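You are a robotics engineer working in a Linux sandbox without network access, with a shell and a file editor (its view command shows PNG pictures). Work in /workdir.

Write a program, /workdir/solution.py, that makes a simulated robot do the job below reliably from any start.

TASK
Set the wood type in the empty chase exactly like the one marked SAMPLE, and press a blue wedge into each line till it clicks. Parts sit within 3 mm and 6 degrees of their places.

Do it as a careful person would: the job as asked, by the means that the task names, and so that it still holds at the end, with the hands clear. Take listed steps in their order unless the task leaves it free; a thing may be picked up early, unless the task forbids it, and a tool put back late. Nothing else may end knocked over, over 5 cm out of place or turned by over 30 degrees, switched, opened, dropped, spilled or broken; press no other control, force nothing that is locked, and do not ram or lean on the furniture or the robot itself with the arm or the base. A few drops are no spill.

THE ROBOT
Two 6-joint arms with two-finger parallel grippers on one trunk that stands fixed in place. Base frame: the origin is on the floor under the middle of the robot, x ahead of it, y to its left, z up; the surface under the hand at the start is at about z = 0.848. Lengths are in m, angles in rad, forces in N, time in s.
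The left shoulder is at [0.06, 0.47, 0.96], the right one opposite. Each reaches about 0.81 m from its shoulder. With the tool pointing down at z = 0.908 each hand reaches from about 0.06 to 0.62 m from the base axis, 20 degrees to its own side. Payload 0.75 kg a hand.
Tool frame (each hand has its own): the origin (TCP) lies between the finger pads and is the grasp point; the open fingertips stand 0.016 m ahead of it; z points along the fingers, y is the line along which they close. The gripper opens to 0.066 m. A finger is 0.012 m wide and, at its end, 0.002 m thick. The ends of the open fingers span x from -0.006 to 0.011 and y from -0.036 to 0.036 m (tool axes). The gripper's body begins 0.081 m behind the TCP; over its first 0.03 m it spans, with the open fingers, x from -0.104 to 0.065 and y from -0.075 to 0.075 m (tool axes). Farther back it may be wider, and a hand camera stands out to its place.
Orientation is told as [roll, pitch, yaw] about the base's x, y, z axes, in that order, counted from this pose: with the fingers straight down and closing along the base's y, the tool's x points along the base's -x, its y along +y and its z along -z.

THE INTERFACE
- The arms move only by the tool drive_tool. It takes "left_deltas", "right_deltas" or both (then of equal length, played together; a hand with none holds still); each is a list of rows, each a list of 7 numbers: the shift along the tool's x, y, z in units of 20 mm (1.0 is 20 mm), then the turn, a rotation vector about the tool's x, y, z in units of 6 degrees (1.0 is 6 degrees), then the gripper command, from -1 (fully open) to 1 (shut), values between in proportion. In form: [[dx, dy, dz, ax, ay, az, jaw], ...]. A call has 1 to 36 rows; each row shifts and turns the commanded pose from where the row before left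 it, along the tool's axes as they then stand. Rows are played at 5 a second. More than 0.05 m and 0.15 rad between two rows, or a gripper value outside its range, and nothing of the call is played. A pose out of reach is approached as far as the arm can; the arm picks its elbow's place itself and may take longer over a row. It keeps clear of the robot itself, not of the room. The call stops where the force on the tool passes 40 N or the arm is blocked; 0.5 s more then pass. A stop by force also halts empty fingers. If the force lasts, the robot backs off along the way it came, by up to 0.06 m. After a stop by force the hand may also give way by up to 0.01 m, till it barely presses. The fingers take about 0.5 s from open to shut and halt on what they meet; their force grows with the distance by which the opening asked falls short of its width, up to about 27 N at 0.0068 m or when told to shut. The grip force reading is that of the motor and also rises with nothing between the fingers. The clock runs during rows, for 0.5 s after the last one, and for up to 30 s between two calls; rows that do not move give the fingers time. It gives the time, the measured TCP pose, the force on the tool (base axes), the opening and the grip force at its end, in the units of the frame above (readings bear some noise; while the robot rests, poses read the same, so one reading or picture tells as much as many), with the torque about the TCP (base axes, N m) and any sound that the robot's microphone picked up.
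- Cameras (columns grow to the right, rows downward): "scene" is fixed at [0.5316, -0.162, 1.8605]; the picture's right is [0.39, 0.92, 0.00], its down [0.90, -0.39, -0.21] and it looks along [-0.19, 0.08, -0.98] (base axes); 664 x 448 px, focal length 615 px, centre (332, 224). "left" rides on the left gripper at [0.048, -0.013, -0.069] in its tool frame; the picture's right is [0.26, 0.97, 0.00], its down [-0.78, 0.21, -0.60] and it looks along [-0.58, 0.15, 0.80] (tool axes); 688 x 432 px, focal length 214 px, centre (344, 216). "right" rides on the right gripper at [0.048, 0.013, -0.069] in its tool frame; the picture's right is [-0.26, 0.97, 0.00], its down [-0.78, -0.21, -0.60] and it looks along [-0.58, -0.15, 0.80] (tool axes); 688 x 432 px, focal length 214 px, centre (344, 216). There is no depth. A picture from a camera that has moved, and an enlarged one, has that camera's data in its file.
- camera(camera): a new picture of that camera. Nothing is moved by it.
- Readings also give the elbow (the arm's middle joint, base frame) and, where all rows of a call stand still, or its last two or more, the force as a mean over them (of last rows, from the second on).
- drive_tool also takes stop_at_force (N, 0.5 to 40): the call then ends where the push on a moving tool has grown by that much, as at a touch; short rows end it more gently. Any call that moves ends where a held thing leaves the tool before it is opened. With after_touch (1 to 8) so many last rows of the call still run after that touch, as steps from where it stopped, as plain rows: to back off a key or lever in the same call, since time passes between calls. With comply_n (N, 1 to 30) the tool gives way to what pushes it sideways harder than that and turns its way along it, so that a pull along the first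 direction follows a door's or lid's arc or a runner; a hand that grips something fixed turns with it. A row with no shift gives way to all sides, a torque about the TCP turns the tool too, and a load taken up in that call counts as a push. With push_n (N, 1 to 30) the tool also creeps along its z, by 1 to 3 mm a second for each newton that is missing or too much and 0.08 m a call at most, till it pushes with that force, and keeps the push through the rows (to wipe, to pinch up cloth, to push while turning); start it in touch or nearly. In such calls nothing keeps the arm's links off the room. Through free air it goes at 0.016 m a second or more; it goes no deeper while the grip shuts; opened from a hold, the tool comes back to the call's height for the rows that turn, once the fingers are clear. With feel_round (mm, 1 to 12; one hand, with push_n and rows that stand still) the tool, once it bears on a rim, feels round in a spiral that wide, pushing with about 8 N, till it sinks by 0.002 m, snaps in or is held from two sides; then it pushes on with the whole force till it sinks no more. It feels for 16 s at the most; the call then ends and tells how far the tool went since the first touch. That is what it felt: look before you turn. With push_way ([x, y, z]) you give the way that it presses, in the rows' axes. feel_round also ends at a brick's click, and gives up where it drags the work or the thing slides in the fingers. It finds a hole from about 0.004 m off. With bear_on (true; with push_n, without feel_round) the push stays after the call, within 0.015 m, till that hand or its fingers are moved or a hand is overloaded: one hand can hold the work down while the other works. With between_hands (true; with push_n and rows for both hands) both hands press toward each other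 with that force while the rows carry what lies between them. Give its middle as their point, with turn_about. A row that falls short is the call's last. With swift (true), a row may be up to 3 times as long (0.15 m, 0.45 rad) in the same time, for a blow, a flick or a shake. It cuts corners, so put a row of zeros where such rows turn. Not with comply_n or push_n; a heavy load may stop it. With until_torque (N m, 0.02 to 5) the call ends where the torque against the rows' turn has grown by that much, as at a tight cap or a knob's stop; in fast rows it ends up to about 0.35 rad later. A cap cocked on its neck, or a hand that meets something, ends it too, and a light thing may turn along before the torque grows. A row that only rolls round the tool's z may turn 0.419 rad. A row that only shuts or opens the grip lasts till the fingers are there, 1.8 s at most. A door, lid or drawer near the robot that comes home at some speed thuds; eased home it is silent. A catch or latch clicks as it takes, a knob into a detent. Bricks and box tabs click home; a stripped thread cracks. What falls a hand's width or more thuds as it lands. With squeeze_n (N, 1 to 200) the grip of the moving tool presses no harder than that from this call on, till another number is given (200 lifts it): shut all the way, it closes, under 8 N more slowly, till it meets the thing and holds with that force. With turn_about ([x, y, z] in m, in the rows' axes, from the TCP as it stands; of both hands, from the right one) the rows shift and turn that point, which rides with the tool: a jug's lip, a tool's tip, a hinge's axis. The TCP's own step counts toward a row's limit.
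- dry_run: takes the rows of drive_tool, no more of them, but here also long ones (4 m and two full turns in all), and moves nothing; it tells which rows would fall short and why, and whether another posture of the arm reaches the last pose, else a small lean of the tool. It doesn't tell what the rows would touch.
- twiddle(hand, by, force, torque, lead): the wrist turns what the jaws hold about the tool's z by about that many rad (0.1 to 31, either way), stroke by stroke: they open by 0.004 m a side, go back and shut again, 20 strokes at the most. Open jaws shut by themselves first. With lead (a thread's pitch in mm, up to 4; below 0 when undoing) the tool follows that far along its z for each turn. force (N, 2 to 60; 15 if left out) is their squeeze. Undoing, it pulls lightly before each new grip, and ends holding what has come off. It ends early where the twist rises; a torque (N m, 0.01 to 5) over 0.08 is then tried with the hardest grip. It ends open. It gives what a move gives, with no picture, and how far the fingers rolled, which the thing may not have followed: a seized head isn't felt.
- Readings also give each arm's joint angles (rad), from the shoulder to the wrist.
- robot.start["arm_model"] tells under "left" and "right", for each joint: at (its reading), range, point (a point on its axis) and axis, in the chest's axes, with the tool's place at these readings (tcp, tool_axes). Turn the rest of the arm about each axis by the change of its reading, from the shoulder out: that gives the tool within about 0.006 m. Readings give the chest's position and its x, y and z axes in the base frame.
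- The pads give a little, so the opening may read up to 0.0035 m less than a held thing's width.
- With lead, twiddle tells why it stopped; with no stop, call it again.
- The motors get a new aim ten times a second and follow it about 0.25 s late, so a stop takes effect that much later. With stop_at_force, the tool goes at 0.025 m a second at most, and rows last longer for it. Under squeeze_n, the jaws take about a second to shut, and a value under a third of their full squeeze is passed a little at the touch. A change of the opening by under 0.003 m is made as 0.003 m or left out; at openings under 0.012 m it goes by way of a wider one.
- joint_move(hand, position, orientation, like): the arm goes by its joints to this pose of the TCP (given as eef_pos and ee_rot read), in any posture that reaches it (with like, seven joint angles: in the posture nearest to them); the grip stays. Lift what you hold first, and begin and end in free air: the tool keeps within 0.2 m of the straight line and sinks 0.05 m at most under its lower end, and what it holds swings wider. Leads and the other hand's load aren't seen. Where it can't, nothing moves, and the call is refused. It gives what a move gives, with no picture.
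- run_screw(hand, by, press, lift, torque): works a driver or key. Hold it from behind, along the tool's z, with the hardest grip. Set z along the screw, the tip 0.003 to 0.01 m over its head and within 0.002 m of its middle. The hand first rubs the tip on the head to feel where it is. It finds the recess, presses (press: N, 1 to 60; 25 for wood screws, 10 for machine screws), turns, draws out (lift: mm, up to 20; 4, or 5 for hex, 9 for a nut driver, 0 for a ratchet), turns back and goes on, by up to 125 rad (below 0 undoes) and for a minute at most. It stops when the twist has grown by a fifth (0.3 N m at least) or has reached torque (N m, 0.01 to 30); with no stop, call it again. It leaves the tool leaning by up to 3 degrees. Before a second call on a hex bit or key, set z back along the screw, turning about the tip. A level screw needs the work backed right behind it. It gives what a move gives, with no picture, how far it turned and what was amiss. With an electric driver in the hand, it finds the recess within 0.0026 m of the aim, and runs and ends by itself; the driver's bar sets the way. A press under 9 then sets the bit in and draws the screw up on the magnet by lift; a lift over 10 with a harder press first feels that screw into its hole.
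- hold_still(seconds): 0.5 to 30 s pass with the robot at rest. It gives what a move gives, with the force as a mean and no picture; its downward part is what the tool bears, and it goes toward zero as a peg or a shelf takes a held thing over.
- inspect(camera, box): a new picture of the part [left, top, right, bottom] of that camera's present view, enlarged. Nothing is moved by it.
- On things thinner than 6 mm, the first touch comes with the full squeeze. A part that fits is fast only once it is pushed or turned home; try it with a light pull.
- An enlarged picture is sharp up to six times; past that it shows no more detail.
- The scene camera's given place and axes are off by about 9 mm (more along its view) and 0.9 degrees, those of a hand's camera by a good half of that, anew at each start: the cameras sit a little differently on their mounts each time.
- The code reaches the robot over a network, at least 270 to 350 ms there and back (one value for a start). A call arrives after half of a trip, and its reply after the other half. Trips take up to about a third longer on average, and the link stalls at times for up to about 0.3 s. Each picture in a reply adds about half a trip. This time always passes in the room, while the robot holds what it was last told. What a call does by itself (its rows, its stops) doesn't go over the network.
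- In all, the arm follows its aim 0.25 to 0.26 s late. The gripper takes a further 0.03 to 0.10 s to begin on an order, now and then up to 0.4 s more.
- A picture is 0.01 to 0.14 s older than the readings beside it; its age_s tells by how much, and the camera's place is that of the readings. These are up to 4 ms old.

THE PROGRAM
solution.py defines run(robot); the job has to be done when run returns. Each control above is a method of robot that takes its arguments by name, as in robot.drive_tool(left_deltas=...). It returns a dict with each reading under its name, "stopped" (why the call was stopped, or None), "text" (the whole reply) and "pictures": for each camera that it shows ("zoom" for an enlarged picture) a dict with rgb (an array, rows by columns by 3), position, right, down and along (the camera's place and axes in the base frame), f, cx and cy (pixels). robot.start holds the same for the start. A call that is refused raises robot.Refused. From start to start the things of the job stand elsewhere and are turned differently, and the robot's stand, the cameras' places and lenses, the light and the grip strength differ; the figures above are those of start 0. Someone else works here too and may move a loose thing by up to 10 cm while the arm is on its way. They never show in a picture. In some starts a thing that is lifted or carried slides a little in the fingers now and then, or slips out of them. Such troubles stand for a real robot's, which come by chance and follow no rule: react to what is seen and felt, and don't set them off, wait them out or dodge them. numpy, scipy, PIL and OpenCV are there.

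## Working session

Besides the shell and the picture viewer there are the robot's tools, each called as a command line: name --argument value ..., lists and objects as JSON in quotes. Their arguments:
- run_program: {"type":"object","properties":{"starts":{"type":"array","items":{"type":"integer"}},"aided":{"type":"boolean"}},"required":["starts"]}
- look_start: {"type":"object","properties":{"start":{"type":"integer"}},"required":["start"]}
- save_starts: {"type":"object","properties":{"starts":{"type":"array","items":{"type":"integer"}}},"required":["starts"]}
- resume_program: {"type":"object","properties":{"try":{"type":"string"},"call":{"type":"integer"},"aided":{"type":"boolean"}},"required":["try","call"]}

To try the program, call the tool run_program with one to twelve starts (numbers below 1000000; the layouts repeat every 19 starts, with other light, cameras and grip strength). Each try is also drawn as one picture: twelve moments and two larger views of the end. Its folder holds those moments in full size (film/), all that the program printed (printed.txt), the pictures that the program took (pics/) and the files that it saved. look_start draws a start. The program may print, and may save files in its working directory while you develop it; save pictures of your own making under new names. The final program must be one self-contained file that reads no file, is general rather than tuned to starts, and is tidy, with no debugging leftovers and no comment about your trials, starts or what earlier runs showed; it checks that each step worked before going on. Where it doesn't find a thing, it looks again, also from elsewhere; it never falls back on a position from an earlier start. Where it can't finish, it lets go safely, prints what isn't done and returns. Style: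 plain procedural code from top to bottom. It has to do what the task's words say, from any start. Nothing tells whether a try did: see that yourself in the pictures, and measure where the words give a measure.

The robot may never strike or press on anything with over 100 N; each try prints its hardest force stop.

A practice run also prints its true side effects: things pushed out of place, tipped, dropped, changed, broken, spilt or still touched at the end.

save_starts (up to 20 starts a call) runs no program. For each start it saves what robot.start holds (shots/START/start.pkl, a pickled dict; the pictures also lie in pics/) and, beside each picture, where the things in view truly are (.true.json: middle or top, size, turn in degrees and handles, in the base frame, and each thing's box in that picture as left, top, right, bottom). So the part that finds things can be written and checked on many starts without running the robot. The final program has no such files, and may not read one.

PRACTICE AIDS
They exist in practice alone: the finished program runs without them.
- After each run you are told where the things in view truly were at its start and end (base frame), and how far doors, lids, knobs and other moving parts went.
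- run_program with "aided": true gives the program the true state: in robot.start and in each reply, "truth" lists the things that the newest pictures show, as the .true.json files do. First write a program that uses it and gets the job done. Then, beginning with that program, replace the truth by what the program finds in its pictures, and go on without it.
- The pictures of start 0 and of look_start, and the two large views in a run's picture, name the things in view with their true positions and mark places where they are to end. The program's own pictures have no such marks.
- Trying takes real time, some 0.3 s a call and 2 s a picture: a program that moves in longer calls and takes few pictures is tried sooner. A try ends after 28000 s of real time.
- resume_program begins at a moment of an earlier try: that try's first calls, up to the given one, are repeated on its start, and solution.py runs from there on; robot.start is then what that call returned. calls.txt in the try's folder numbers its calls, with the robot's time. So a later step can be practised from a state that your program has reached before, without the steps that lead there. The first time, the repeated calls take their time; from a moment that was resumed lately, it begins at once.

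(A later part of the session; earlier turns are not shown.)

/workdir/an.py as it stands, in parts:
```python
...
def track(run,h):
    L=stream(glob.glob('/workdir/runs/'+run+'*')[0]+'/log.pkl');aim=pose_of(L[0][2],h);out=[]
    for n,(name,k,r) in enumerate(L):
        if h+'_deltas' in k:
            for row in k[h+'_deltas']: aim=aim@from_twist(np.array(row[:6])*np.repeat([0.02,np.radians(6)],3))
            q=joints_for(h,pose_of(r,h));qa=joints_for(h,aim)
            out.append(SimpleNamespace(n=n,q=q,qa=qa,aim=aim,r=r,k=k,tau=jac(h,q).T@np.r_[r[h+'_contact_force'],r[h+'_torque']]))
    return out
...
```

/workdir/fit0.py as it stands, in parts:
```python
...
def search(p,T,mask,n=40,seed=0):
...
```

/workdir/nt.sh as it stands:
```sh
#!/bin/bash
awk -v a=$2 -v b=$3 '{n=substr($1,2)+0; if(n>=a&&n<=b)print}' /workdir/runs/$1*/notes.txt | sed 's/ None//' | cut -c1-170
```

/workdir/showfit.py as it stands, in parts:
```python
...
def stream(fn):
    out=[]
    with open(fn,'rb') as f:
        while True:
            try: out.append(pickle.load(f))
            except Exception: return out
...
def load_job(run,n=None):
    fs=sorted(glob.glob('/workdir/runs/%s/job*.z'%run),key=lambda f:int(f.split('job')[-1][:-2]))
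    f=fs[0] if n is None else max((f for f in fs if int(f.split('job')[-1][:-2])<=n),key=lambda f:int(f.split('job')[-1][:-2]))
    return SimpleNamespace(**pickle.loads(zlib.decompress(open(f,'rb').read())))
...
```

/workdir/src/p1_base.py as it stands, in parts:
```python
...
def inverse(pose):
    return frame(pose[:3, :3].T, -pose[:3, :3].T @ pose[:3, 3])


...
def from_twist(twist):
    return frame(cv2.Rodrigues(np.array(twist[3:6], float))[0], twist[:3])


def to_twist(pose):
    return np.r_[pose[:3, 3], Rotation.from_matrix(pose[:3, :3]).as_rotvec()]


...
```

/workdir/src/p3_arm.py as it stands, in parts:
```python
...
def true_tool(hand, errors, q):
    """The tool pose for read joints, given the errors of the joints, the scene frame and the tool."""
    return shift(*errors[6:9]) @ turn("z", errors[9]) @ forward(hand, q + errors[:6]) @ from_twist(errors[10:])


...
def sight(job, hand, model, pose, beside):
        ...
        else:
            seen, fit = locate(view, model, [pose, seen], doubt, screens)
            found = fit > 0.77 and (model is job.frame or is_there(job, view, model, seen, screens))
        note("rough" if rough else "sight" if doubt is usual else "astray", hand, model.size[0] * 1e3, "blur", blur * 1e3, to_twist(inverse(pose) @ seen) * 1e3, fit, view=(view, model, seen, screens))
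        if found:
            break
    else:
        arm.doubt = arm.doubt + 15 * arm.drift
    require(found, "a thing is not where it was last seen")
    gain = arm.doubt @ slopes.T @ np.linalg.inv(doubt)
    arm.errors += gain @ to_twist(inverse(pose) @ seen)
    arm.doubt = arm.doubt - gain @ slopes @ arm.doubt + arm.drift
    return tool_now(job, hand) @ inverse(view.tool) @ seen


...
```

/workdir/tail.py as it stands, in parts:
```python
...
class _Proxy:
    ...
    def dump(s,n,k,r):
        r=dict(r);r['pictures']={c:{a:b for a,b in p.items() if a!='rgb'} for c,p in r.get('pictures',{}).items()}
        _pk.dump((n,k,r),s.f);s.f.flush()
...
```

View /workdir/v/f.png

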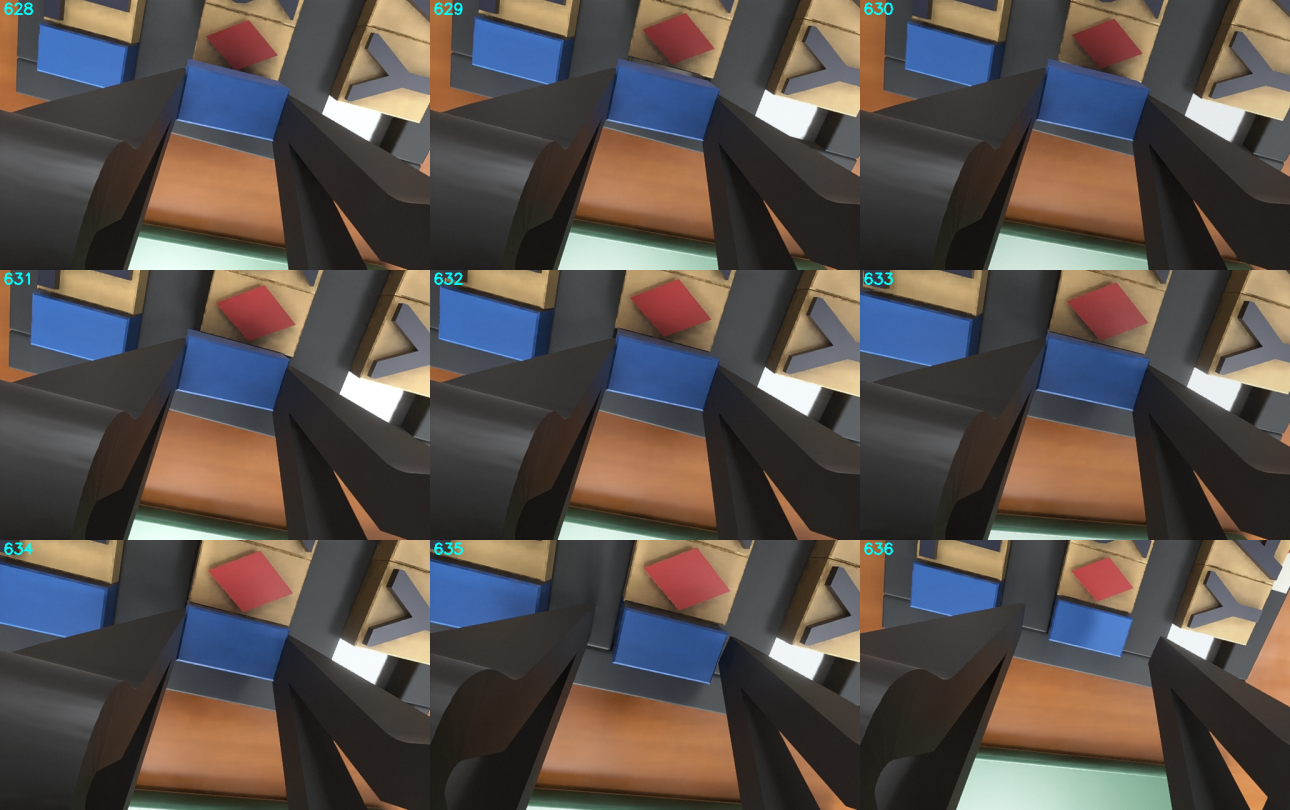

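```bash
cd /workdir && for s in 18 22 29; do echo == $s; ./nt.sh 020_start$s 60 1700 | grep -E "STEP|SETB|UNS|RETRY|survey.*missing [1-9]" | sed 's/cost//;s/tilt//;s/a thing is not where it was last seen/lost/;s/-0\.0/0.0/g' | grep -B1 -E "SETB|UNS|RETRY|survey" | grep -v '^--' | head -30 | cut -c1-120; done
```

```text
== 18
#86 STEP right 27.21 [341.7 72.7] [486.8 -287.2]  0.04  [15.0 15.0] True [0.0 0.0 1.0] [0.0 0.0 1.0]
#108 RETRY
#145 STEP right 31.49 [343.7 127.3] [496.7 -229.7]  0.73  [30.0 30.0] True [0.0 0.0 1.0] [0.0 0.0 1.0]
#147 SETBACK lost
#523 STEP left 31.49 [513.5 177.5] [359.8 -35.7]  1.00  [15.0 15.0] False [0.0 0.0 1.0] [0.0 0.0 1.0]
#566 survey 6 missing 1
#566 STEP right 31.49 [456.3 -158.3] [440.0 -17.7]  22.00  [16.8 15.0] False [-1.0 0.0 -0.2] [-1.0 0.0 0.0]
#569 SETBACK lost
#594 survey 4 missing 1
#855 STEP right 16.00 [389.5 11.6] [509.4 -159.3]  0.00  [15.0 15.0] True [0.0 0.0 1.0] [0.0 0.0 1.0]
#889 SETBACK a wedge did not click
#892 UNSOUND [-2.8 1.2 0.0 0.0 0.0 -2.3] 16.00 0.91
#1079 STEP right 16.00 [509.6 15.6] [405.0 -144.9]  2.09  [35.0 35.0] True [0.0 0.0 1.0] [0.0 0.0 1.0]
#1102 RETRY
#1111 RETRY
#1120 RETRY
#1121 SETBACK a part did not go into its line
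== 22
#85 STEP right 27.09 [430.8 122.1] [488.2 -237.6]  1.91  [35.0 35.0] True [0.0 0.0 1.0] [0.0 0.0 1.0]
#104 RETRY
#112 RETRY
#121 RETRY
#122 SETBACK a part did not go into its line
#385 STEP right 23.14 [418.3 28.4] [434.6 -225.4]  0.07  [20.0 20.0] True [0.0 0.0 1.0] [0.0 0.0 1.0]
#387 SETBACK lost
== 29
#784 STEP left 16.00 [317.3 118.4] [346.0 -113.6]  1.38  [25.0 25.0] True [0.0 0.0 1.0] [0.0 0.0 1.0]
#824 SETBACK a wedge did not click
```

```bash
cd /workdir && f() { ./nt.sh 020_start$1 $2 $3 | grep -v -E "check|doubt|chase|survey" | cut -c1-110; }; f 18 524 568; f 18 862 896; f 18 1088 1121; f 22 92 122; f 29 798 850
```

```text
#525 sight left 31.49 blur 2.18 [-0.7 0.3 2.1 -5.4 9.7 2.1] 0.98
#530 at grasp [0.1 -0.9 -2.5 3.9 2.0 0.2]
#531 shut 28.80 30.00 33.00
#533 held left 31.49 [-2.3 0.2 3.6 -0.7 2.7 2.0] 0.91
#536 held left 31.49 [-1.3 0.3 0.2 -2.4 59.1 -0.1] 0.96
#538 put 3.00 [5.4 -2.1 9.6 -7.7 -33.9 -7.4] (5.50 -10.00 24.10)
#546 identify 23.36 [398.5 -197.6 875.1] -99.07 [0.0 0.0 1.0] [79.3 79.3]
#547 identify 31.49 [456.3 -158.3 887.8] -88.05 [-1.0 -0.0 -0.2] [83.7 93.7]
#548 identify 24.57 [397.2 -204.2 877.1] 81.10 [-0.0 0.0 1.0] [81.4 81.4]
#549 identify 13.08 [511.2 -219.5 877.1] -97.57 [0.0 0.0 1.0] [71.3 71.3]
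#550 identify 24.57 [385.9 -228.9 877.1] 158.61 [0.0 -0.0 1.0] [69.2 69.2]
#551 identify 13.08 [502.9 -246.2 877.1] -7.62 [-0.0 -0.0 1.0] [79.2 79.2]
#552 identify 13.08 [511.9 -186.9 877.1] -10.33 [-0.0 -0.0 1.0] [76.6 76.6]
#553 identify 24.57 [507.9 -159.2 877.1] -98.85 [-0.0 0.0 1.0] [82.8 82.8]
#554 identify 13.08 [454.3 -280.4 877.1] -8.83 [-0.0 -0.0 1.0] [63.0 63.0]
#555 identify 24.57 [508.1 -159.2 877.1] -99.65 [0.0 -0.0 1.0] [82.8 82.8]
#556 identify 13.08 [488.1 -284.5 877.1] -98.36 [-0.0 0.0 1.0] [82.7 82.7]
#557 identify 13.08 [378.1 -268.8 877.1] -6.41 [0.0 -0.0 1.0] [78.4 78.4]
#558 identify 26.20 [500.1 -289.3 877.1] -99.04 [0.0 0.0 1.0] [74.1 74.1]
#559 identify 31.49 [359.9 -46.5 855.1] -30.80 [0.0 0.0 1.0] [99.4 99.4]
#560 identify 13.08 [398.0 18.0 855.1] -1.14 [0.0 0.0 1.0] [41.1 41.1]
#561 identify 13.08 [512.0 182.2 855.1] -89.31 [-0.0 -0.0 1.0] [42.4 42.4]
#562 identify 13.08 [524.0 160.0 855.1] -1.14 [0.0 0.0 1.0] [41.7 41.7]
#563 identify 13.08 [378.3 -45.9 875.1] -161.94 [0.0 0.0 1.0] [56.1 56.1]
#564 identify 13.08 [369.3 -46.2 875.1] -30.70 [0.0 -0.0 1.0] [81.7 81.7]
#565 identify 31.49 [361.4 -41.5 875.1] -30.83 [0.0 -0.0 1.0] [99.7 99.7]
#566 identify 13.08 [360.4 -25.8 851.1] -32.74 [0.0 -0.0 1.0] [52.5 52.5]
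#566 STEP right 31.49 [456.3 -158.3] [440.0 -17.7] cost 22.00 tilt [16.8 15.0] False [-1.0 -0.0 -0.2] [-1.0 0.
#862 held right 16.00 [-1.1 -0.9 0.1 -0.5 9.7 1.0] 0.97
#864 sight right 179.10 blur 2.21 [-0.7 0.1 1.0 -9.4 13.2 -5.4] 0.92
#865 held right 16.00 [-0.0 -0.9 0.0 -0.4 1.2 1.1] 0.97
#871 seat [2.1 1.0 5.4 3.1 10.2 2.1] (-15.70 -8.50 0.90)
#872 seat [2.6 0.1 4.2 3.1 10.2 1.1] (9.60 5.10 14.10)
#873 seat [2.6 -0.1 3.9 11.6 17.4 1.9] (1.40 2.80 14.10)
#882 sight right 179.10 blur 2.10 [-0.3 0.0 0.9 2.7 10.6 -0.9] 0.97
#886 press 0 [-0.5 3.9 3.3] (5.90 5.50 7.20)
#887 press 2 [-3.0 6.2 -1.5] (-5.80 1.40 3.50)
#888 press 4 [-4.6 6.4 -2.2] (10.40 10.40 -1.10)
#889 SETBACK a wedge did not click
#892 UNSOUND [-2.8 1.2 0.0 -0.0 0.0 -2.3] 16.00 0.91
#894 identify 13.08 [458.4 -152.0 857.1] -98.89 [-0.0 -0.0 1.0] [75.3 75.3]
#895 identify 13.08 [382.7 -192.9 877.1] -17.93 [-0.0 0.0 1.0] [69.2 69.2]
#896 identify 13.08 [511.2 -219.8 877.1] -96.79 [0.0 0.0 1.0] [73.0 73.0]
#1089 at grasp [-3.3 0.5 5.2 -2.7 -2.7 5.7]
#1090 shut 28.80 30.00 33.00
#1092 held right 16.00 [1.2 0.1 -2.5 -1.4 52.6 -0.8] 1.00
#1094 sight right 179.10 blur 2.27 [1.7 -0.3 0.2 -11.4 0.9 -0.0] 0.81
#1095 held right 16.00 [0.2 0.0 -0.7 -0.2 -12.0 1.5] 1.00
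#1102 seat [3.0 0.6 8.2 11.8 12.7 -0.4] (-10.30 -4.20 5.30)
#1102 RETRY
#1105 sight right 179.10 blur 2.11 [0.9 0.0 0.9 1.9 5.5 -0.3] 0.89
#1106 held right 16.00 [-0.0 0.0 -0.1 -0.9 -5.3 2.0] 1.00
#1111 seat [2.8 -0.7 7.7 5.9 16.1 -2.4] (-11.70 -6.40 8.60)
#1111 RETRY
#1114 sight right 179.10 blur 2.08 [0.4 0.1 0.8 2.1 4.0 -1.6] 0.85
#1115 held right 16.00 [-0.0 0.0 -0.0 -1.1 -2.8 2.7] 1.00
#1120 seat [1.4 -0.5 7.6 8.9 11.1 -4.0] (-10.80 -4.00 6.20)
#1120 RETRY
#1121 SETBACK a part did not go into its line
#93 at grasp [-2.0 0.2 1.7 -0.1 -3.6 4.7]
#94 shut 28.90 30.00 29.50
#96 held right 27.09 [2.9 -0.1 -3.9 -1.1 -22.8 -1.9] 0.99
#98 sight right 179.10 blur 5.38 [0.5 3.1 1.3 19.4 -24.2 -19.2] 0.93
#99 held right 27.09 [-0.1 -0.0 0.0 0.7 -0.7 -1.4] 0.94
#104 seat [9.3 -1.7 9.2 19.7 9.7 -3.7] (-14.40 -4.40 8.50)
#104 RETRY
#107 sight right 179.10 blur 2.25 [0.2 0.2 1.2 8.6 -14.3 -8.4] 0.94
#108 held right 27.09 [0.1 0.0 -0.2 0.5 5.6 -0.8] 0.98
#112 seat [11.1 -2.8 9.5 16.4 9.6 0.8] (-14.80 -4.90 8.10)
#112 RETRY
#115 sight right 179.10 blur 2.11 [0.3 0.0 0.4 6.4 -9.8 -4.7] 0.95
#116 held right 27.09 [-0.4 -0.6 1.9 1.2 23.0 0.6] 0.96
#121 seat [9.1 -1.3 8.2 11.2 11.2 -0.9] (-14.80 -5.80 7.20)
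#121 RETRY
#122 SETBACK a part did not go into its line
#802 seat [1.7 -1.9 -0.6 -3.8 2.9 5.6] (-13.80 23.40 -2.40)
#803 seat [0.8 -2.1 -2.0 2.8 0.4 3.0] (9.60 -11.50 13.30)
#811 sight right 179.10 blur 2.27 [0.1 -0.4 0.2 -3.9 1.6 -0.9] 0.99
#814 press 0 [0.3 0.3 -0.1] (1.10 1.50 4.20)
#815 press 2 [0.2 0.3 -0.7] (5.70 7.20 12.60)
#816 press 4 [0.3 0.2 -0.8] (5.20 7.50 16.60)
#817 press 6 [0.3 0.1 -0.8] (0.00 -0.80 16.70)
#818 press 8 [0.3 0.1 -0.8] (3.40 4.30 18.80)
#819 press 10 [0.3 -0.0 -0.9] (3.80 5.00 22.60)
#820 press 12 [0.4 -0.4 -1.1] (0.40 1.40 24.70)
#821 press 14 [0.5 -0.5 -1.2] (6.90 10.30 33.70)
#822 press 16 [0.5 -0.6 -1.1] (-2.60 -3.30 30.30)
#823 press 18 [0.5 -0.6 -1.2] (5.00 7.70 38.40)
#824 SETBACK a wedge did not click
#830 sight right 179.10 blur 2.11 [0.1 -0.4 -1.2 7.0 -6.0 2.2] 1.00
#833 press 0 [0.2 1.4 2.4] (2.60 4.80 8.50)
#834 press 2 [0.5 1.7 1.9] (6.10 10.80 14.20)
#835 press 4 [0.8 2.5 1.3] (2.20 5.70 14.90)
#836 press 6 [0.2 1.3 1.5] (1.00 4.80 17.10)
#837 press 8 [0.3 1.6 1.5] (1.10 3.10 19.00)
#838 !! (heard: snap)
#838 press 10 [0.2 1.5 0.8] (-2.90 -2.20 20.00)
#843 DONE
#844 cpu 109.22
```

```bash
cd /workdir && cat > seatlog.py <<'E'
exec(open('/workdir/an.py').read())
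import re
np.set_printoptions(precision=1,suppress=True,linewidth=170)
def seats(run):
    """per seating: rows of (along, across, height, roll) after each call, reckoned back from the logged offset"""
    N=open('/workdir/runs/%s/notes.txt'%run).read().split('\n');F=stream('/workdir/runs/%s/fits.pkl'%run)
    T={h:{s.n:s for s in track(run,h)} for h in SIDE};out=[]
    for i,l in enumerate(N):
        w=l.split()
        if len(w)>1 and w[1]=='seat' and N[i-1].split()[1]=='held':
            n=int(w[0][1:]);n0=int(N[i-1].split()[0][1:]);h=N[i-1].split()[2];wd=float(N[i-1].split()[3])
            r=[r for r in F if r[0]==n0][0];c=[r for r in F if r[0]==n0-1][0]
            grasp=inverse(r[6])@r[3]
            job=load_job(run,n);e=job.arms[h].errors;way=job.lines[0][0].way
            v=np.array([float(x) for x in re.search(r'\[(.*?)\]',l).group(1).split()])/1e3*[way,-1,1,1,1,1]
            P=lambda q:true_tool(h,e,q)@inverse(grasp)
            place=P(T[h][n].q)@inverse(from_twist(v))
            rows=[np.r_[k,(to_twist(inverse(place)@P(T[h][k].q))*1e3*[way,-1,1,1,1,1])[:4],(to_twist(inverse(place)@P(T[h][k].qa))*1e3*[way,-1,1,1,1,1])[:3],T[h][k].r[h+'_contact_force']@place[:3,:3]*[way,-1,1]] for k in range(n0+1,n+2) if k in T[h]]
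            out.append(SimpleNamespace(run=run,n=n,hand=h,w=wd,rows=np.array(rows),ok='RETRY' not in N[i+1],q=T[h][n].q))
    return out
if __name__=='__main__':
    for s in seats(sys.argv[1]):
        if str(s.n) in sys.argv[2:]: print(s.n,s.hand,s.w,s.ok,np.round(s.q,2).tolist());print(s.rows[-6:])
E
python3 seatlog.py 020_start22 104 112 121; python3 seatlog.py 020_start18 108 871 1102 1120; ./nt.sh 020_start18 1070 1079 | grep check; ./nt.sh 020_start18 850 855 | grep check | head -5
```

```text
104 right 27.09 False [0.3, 0.49, 1.64, 0.78, 0.98, 1.36]
[[100.    8.4  -0.6  13.4 134.7   8.6  -2.7  25.7   2.5 -15.4  -3.9]
 [101.    8.1  -2.1  15.2 131.6   9.   -8.2  31.5  -0.7  -2.   -7.1]
 [102.   10.2  -3.5   7.8 146.9   6.9  -1.   -2.4  -1.4  -1.9  10.7]
 [103.    9.1  -1.3   8.3 140.4   8.1   1.6  14.6   3.3 -19.   -2.7]
 [104.    9.3  -1.7   9.2  19.7   5.8  -1.8  -1.9  -3.3  14.6   8.6]
 [105.    9.2  -1.6  37.4  16.5   8.3  -6.3  55.    0.5   1.7  -7.8]]
112 right 27.09 False [0.31, 0.49, 1.63, 0.77, 0.99, 1.37]
[[109.    8.5  -2.9  16.8 138.    8.2  -4.4  28.7   2.5 -16.1  -3.5]
 [110.    9.5  -4.4   8.  147.3   4.2  -2.3  -2.4   0.9  -2.1   7.5]
 [111.    8.7  -1.8   7.9 141.    7.8   1.2  15.1   2.9 -15.1  -1.8]
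 [112.   11.1  -2.8   9.5  16.4   5.6  -2.   -2.   -3.8  15.1   8.2]
 [113.   10.7  -3.4  37.8  11.7  10.   -7.6  55.8   0.5   1.5  -7.3]]
121 right 27.09 False [0.31, 0.49, 1.63, 0.74, 0.99, 1.4]
[[117.    8.6  -4.2  15.7 138.9   8.   -4.6  29.1   2.9 -15.9  -4.5]
 [118.    8.1  -3.3  15.9 142.8   5.2  -5.5  29.3   3.1 -11.5  -3.6]
 [119.    8.   -3.6   6.9 147.7   4.   -1.7  -2.3   0.2  -3.    6.9]
 [120.    7.8  -0.7   6.9 140.4   7.1   1.7  15.8   4.2 -15.3  -6.8]
 [121.    9.1  -1.3   8.2  11.2   5.5  -1.4  -1.8  -4.7  15.1   7.3]
 [122.   10.2  -0.6  38.3   7.1   8.6  -5.4  55.4   0.    0.8  -7.6]]
108 right 27.21 False [0.3, 0.46, 1.51, 0.24, 1.06, 1.91]
[[105.    9.   -2.2  17.3 143.6   7.9  -3.6  29.1   6.3 -14.   -2.1]
 [106.    8.4  -1.7   8.4 144.6   2.4  -2.8  -0.4   2.5  -1.3   9.5]
 [107.    8.7  -1.5   8.7 141.7   7.7   1.7  15.5   4.4  -7.9  -1. ]
 [108.    7.7  -2.2   9.2  12.3   5.7  -2.3  -0.2  -7.   14.    5.2]
 [109.    6.6  -2.2  38.2  10.3   7.5  -7.1  55.3  -0.2   1.7  -7.7]]
871 right 16.0 True [0.51, 0.68, 1.13, 0.23, 1.15, 2.14]
[[867.    0.4  -4.2  14.9 137.2   0.6  -4.7  31.4  13.6 -15.5  -0.1]
 [868.    1.1  -3.4  15.9 139.1   3.3  -1.8  31.7  11.5 -14.3  -1. ]
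 [869.    2.8  -1.7   6.8 142.8   0.4   0.7  -2.2   2.4  -6.   10.4]
 [870.    1.3   1.1   6.6 136.8   2.2   4.1  18.   11.5 -16.1  -2.3]
 [871.    2.1   1.    5.4   3.1   0.1  -0.5  -0.7 -10.9  14.2   0.9]
 [872.    2.5   0.1   4.2   3.1  -2.8   0.5  -8.2   6.7  -8.6  14.1]]
1102 right 16.0 False [0.54, 0.35, 1.84, 0.72, 0.68, 1.74]
[[1098.    -1.1   -2.2   14.7  140.9   -1.2   -3.8   10.6   -7.1   10.4   -0.7]
 [1099.    -1.4   -2.8   15.2  139.6   -0.4   -3.9   11.8   -6.6    9.    -0. ]
 [1100.     2.8   -3.3   12.3  146.3   -2.     1.1   -5.1   -0.1    0.4   11.3]
 [1101.     1.2    1.3   10.6  142.9    0.1    5.2    9.5   10.   -12.9    0.9]
 [1102.     3.     0.6    8.2   11.8    0.1   -0.5   -3.4   -5.7    9.6    5.2]
 [1103.     1.9    0.4   37.7   12.3    4.2   -2.    49.8   -0.4    1.6   -7.9]]
1120 right 16.0 False [0.53, 0.34, 1.85, 0.74, 0.66, 1.71]
[[1116.     7.8   -2.9   16.7  138.8    8.6   -1.6   24.3    8.3  -11.7   -1.5]
 [1117.    -0.3   -4.    16.8  138.9   -1.4   -3.8   23.7    9.9   -9.2   -3.5]
 [1118.     2.8   -3.3   12.1  144.8   -1.9    0.8   -4.6    1.4   -3.    10.8]
 [1119.     0.6    0.7   10.6  142.2    0.3    5.    10.     5.2   -6.9   -1.4]
 [1120.     1.4   -0.5    7.6    8.9    0.2   -0.6   -3.    -5.6   10.1    6.2]
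 [1121.     0.5   -0.1   37.1   11.1    2.8   -3.8   49.5    1.5    1.1   -7.3]]
#1078 check [-0.0 -0.5 0.0 0.0 0.0 6.9] 24.57 0.98
#1078 check [0.2 0.0 -0.0 -0.0 -0.0 -5.9] 28.11 0.94
#1078 check [-0.0 0.5 0.0 0.0 -0.0 1.7] 26.20 0.95
#1078 check [-0.0 -0.5 0.0 0.0 0.0 19.4] 31.49 0.95
#1078 check [0.0 0.1 -0.0 0.0 -0.0 4.0] 25.39 0.90
#853 check [0.0 0.0 0.0 0.0 0.0 0.0] 27.21 0.98
#853 check [-0.4 -0.3 0.0 -0.0 -0.0 1.1] 29.29 0.98
#853 check [-0.4 0.4 0.0 -0.0 -0.0 7.9] 31.49 0.99
#853 check [0.0 0.1 0.0 -0.0 -0.0 3.0] 23.36 0.99
#853 check [-0.2 0.8 0.0 0.0 0.0 -14.4] 24.57 0.92
```

```bash
cd /workdir && cat > /tmp/q.py <<'E'
exec(open('/workdir/seatlog.py').read().split("if __name__")[0])
A=[]
for run in sorted(glob.glob('/workdir/runs/014_*')+glob.glob('/workdir/runs/020_*')):
    try: A+=seats(run.split('/')[-1])
    except Exception as e: print(run,repr(e)[:60])
pickle.dump(A,open('/tmp/seats.pkl','wb'))
for hand in SIDE:
 for wedge in (False,True):
  for ok in (True,False):
    S=[s for s in A if s.hand==hand and (s.w==16)==wedge and s.ok==ok]
    if not S: continue
    R=np.array([s.rows[-5:-1,1:4] for s in S]);print(hand,'wedge' if wedge else 'block',ok,len(S))
    if ok:
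      for k,nm in enumerate(('hover','down','slide','level')): print('  ',nm,*[np.percentile(R[:,k,j],[0,5,50,95,100]) for j in range(3)])
    else:
      for s,r in zip(S,R): print('  ',s.run,s.n,*r)
E
python3 /tmp/q.py
```

```text
/workdir/runs/014_start1 KeyError(147)
left block True 11
   hover [7.  7.2 7.8 8.8 9.1] [-4.6 -4.3 -3.4 -2.3 -2.2] [14.1 14.5 15.4 20.1 22.5]
   down [5.5 5.7 6.4 7.8 8.1] [-4.2 -4.  -3.1 -1.8 -1.6] [6.9 6.9 7.9 9.2 9.4]
   slide [6.2 6.5 7.6 9.  9.4] [-0.3 -0.2  0.2  1.   1. ] [4.4 4.7 6.5 8.  8.1]
   level [6.7 6.8 8.5 9.1 9.3] [-0.6 -0.5 -0.1  0.5  0.6] [-0.5 -0.1  1.   2.9  3.3]
left block False 3
   020_start25 399 [ 8.4 -3.7 15.8] [ 6.5 -4.  10.1] [7.7 1.1 9.6] [ 6.3 -3.2 10.1]
   020_start25 537 [ 7.1 -4.1 17.2] [ 6.6 -3.6  8.8] [ 6.8 -1.5  8.5] [ 6.5 -3.2  9.9]
   020_start25 546 [ 8.1 -3.9 14.7] [ 7.1 -3.8  8.5] [ 6.8 -1.6  8.4] [ 6.1 -2.6  9.7]
left wedge True 8
   hover [-1.5 -1.   0.1  1.1  1.1] [-4.4 -4.2 -2.7 -2.  -2. ] [13.6 13.9 15.4 19.8 20. ]
   down [-0.7 -0.6 -0.4  0.9  1.1] [-5.6 -4.8 -3.1 -1.5 -1.3] [-1.2 -0.9  5.9  9.9 11.3]
   slide [-0.8 -0.6  0.3  1.8  2.1] [-3.  -2.1 -0.   1.4  1.8] [2.5 3.  5.1 5.4 5.4]
   level [-0.8 -0.6 -0.2  1.6  1.7] [-1.9 -1.4 -0.1  0.7  0.9] [-2.  -1.5  1.3  3.9  4.6]
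right block True 287
   hover [6.6 7.1 8.1 8.9 9.4] [-4.1 -3.9 -2.7 -1.8 -1.5] [14.2 14.7 16.5 17.7 18.2]
   down [ 6.5  7.4  8.7 10.1 11.5] [-5.  -4.2 -3.  -1.1 -0.2] [2.  4.  7.4 9.  9.8]
   slide [ 5.   6.8  8.4  9.5 10.5] [-2.4 -0.9  0.1  0.7  1.2] [1.6 4.  6.2 8.1 9.3]
   level [ 5.6  6.8  8.   9.4 10.4] [-1.7 -0.4  0.3  1.   1.5] [-0.9  0.2  1.6  4.5  6. ]
right block False 32
   014_start11 106 [ 8.  -2.5 15.5] [ 8.  -3.2  9.4] [ 8.5 -1.6  9.5] [8.7 0.2 7.9]
   014_start11 114 [ 9.  -2.5 17.3] [10.1 -4.   8.8] [ 8.9 -1.1  8.8] [ 8.2 -1.6 11. ]
   014_start11 123 [ 8.9 -2.3 15.3] [ 9.  -3.   8.9] [ 8.7 -2.3  8.5] [ 7.7 -0.4  7.2]
   014_start11 154 [ 7.5 -1.9 15.7] [ 8.5 -3.5  9. ] [ 8.8 -3.2  9. ] [ 8.5 -1.1  7.8]
   014_start11 162 [ 7.7 -3.7 16.1] [ 7.7 -3.7  8.8] [ 7.8 -2.2  8.9] [ 7.6 -0.4  7.4]
   014_start11 170 [ 8.4 -3.1 18. ] [ 8.4 -3.3  9.3] [ 8.6 -2.8  9.3] [ 7.9 -2.4 11.4]
   014_start11 653 [ 8.1 -1.8 15.6] [ 8.5 -2.5 12.3] [ 9.  -1.8 12.2] [ 9.  -2.4 14.2]
   014_start11 686 [ 8.1 -2.6 14.9] [ 7.6 -1.7  8.3] [ 7.6 -0.9  8.5] [ 8.2 -1.2  6.5]
   014_start11 791 [ 8.2 -3.1 15.4] [ 7.9 -3.1  7.9] [ 8.1 -2.8  7.9] [ 8.  -3.   9.5]
   014_start11 800 [ 8.2 -2.5 17.3] [ 8.1 -2.8  8.1] [ 8.2 -2.5  8. ] [ 8.1 -2.8  9.4]
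   014_start11 808 [ 8.4 -2.1 15.7] [ 9.1 -3.1  7.4] [ 8.  -2.3  8.7] [ 7.9 -2.5  9.2]
   014_start11 965 [ 8.5 -2.9 17.1] [ 7.9 -3.   8.2] [ 8.3 -2.4  8.3] [ 8.5 -2.5  9.9]
   014_start11 973 [ 7.3 -2.6 16.5] [ 8.7 -4.2  7.1] [ 8.6 -3.   7.1] [ 8.3 -2.6  8.6]
   014_start11 981 [ 8.  -3.3 16.7] [ 8.1 -3.7  7.5] [ 8.2 -2.3  7.4] [ 7.9 -2.1  9. ]
   014_start11 1011 [ 9.1 -3.7 16.1] [10.  -3.7  9.9] [10.1 -3.3  9.8] [10.2 -3.5 11.3]
   014_start11 1094 [ 7.4 -3.5 16.6] [ 8.2 -3.4  7.8] [ 8.2 -2.5  7.6] [ 8.4 -2.2  9.4]
   014_start11 1102 [ 8.2 -2.1 17.5] [ 9.  -2.6  9.2] [ 9.3 -1.1  9.4] [10.  -0.4  6.9]
   014_start11 1110 [ 9.1 -3.1 16.2] [ 9.7 -3.3 10.7] [ 9.7 -2.6 10.4] [ 9.8 -3.2 11.9]
   014_start11 1140 [ 7.6 -2.5 16.3] [ 8.5 -2.6  7.7] [ 8.7 -2.3  7.8] [ 8.8 -2.4  9.5]
   014_start11 1148 [ 8.2 -3.1 15.8] [ 8.4 -3.5  9. ] [ 8.4 -2.6  8.7] [ 8.6 -2.5 10.5]
   014_start11 1156 [ 8.2 -3.3 17.2] [ 8.9 -2.6  7.3] [ 8.9 -2.   7.6] [ 9.1 -2.   9.1]
   014_start11 1229 [ 8.4 -3.3 16.8] [ 9.5 -2.9  7.9] [ 9.4 -2.5  8. ] [ 9.5 -2.4  9.4]
   014_start11 1237 [ 7.7 -3.8 16.6] [ 7.  -4.   8.7] [ 7.9 -2.2  8.3] [ 8.4 -2.3  9.9]
   014_start11 1245 [ 8.5 -2.4 17. ] [ 9.8 -4.1 10.4] [10.3 -3.7  9.2] [10.  -3.6 10.6]
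   014_start11 1276 [ 8.5 -3.6 16. ] [ 8.2 -3.3  8.2] [ 8.3 -2.1  8.2] [ 8.5 -2.3  9.7]
   014_start11 1284 [ 7.  -2.4 16.3] [ 8.5 -3.1  8.1] [ 8.7 -2.4  8. ] [ 9.  -2.4  9.7]
   014_start11 1292 [ 7.5 -2.6 15.8] [ 7.8 -2.5  7.5] [ 7.8 -1.8  7.5] [ 7.6 -2.   9.1]
   020_start18 108 [ 9.  -2.2 17.3] [ 8.4 -1.7  8.4] [ 8.7 -1.5  8.7] [ 7.7 -2.2  9.2]
   020_start22 104 [ 8.1 -2.1 15.2] [10.2 -3.5  7.8] [ 9.1 -1.3  8.3] [ 9.3 -1.7  9.2]
   020_start22 112 [ 8.5 -2.9 16.8] [ 9.5 -4.4  8. ] [ 8.7 -1.8  7.9] [11.1 -2.8  9.5]
   020_start22 121 [ 8.1 -3.3 15.9] [ 8.  -3.6  6.9] [ 7.8 -0.7  6.9] [ 9.1 -1.3  8.2]
   020_start24 129 [ 8.8 -1.8 16.8] [ 8.9 -1.9  7.9] [ 8.6 -1.9  7. ] [ 8.7 -2.   8.8]
right wedge True 42
   hover [-1.3 -0.5  0.2  1.1  1.4] [-4.  -3.6 -2.7 -1.8 -1.5] [14.5 15.3 16.3 17.3 17.6]
   down [-1.  -0.9  0.2  1.2  2.8] [-5.2 -4.4 -3.  -1.5 -1. ] [2.9 4.1 6.9 8.4 8.6]
   slide [-1.3 -1.1  0.1  1.3  1.6] [-1.7 -1.3  0.2  1.   1.5] [3.5 3.9 6.  7.4 7.5]
   level [-1.2 -0.6  0.2  1.3  2.1] [-0.9 -0.7  0.4  1.4  1.5] [-0.8  0.7  2.3  3.6  5.4]
right wedge False 6
   014_start11 1346 [-0.2 -2.8 15.7] [-0.2 -2.9  9.9] [ 0. -1. 10.] [ 1.3 -0.7  8.5]
   014_start11 1355 [ 0.5 -2.2 17. ] [ 0.3 -3.2 10.2] [ 0.2 -1.2 10. ] [ 1.2 -1.1  7.7]
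   014_start11 1365 [-0.5 -3.6 16. ] [ 2.  -4.5 11.1] [ 1.5 -0.8  9.9] [ 1.5 -1.1  8.2]
   020_start18 1102 [-1.4 -2.8 15.2] [ 2.8 -3.3 12.3] [ 1.2  1.3 10.6] [3.  0.6 8.2]
   020_start18 1111 [-0.8 -2.8 16.1] [ 2.1 -3.  12.1] [ 0.9  0.9 10.1] [ 2.8 -0.7  7.7]
   020_start18 1120 [-0.3 -4.  16.8] [ 2.8 -3.3 12.1] [ 0.6  0.7 10.6] [ 1.4 -0.5  7.6]
```

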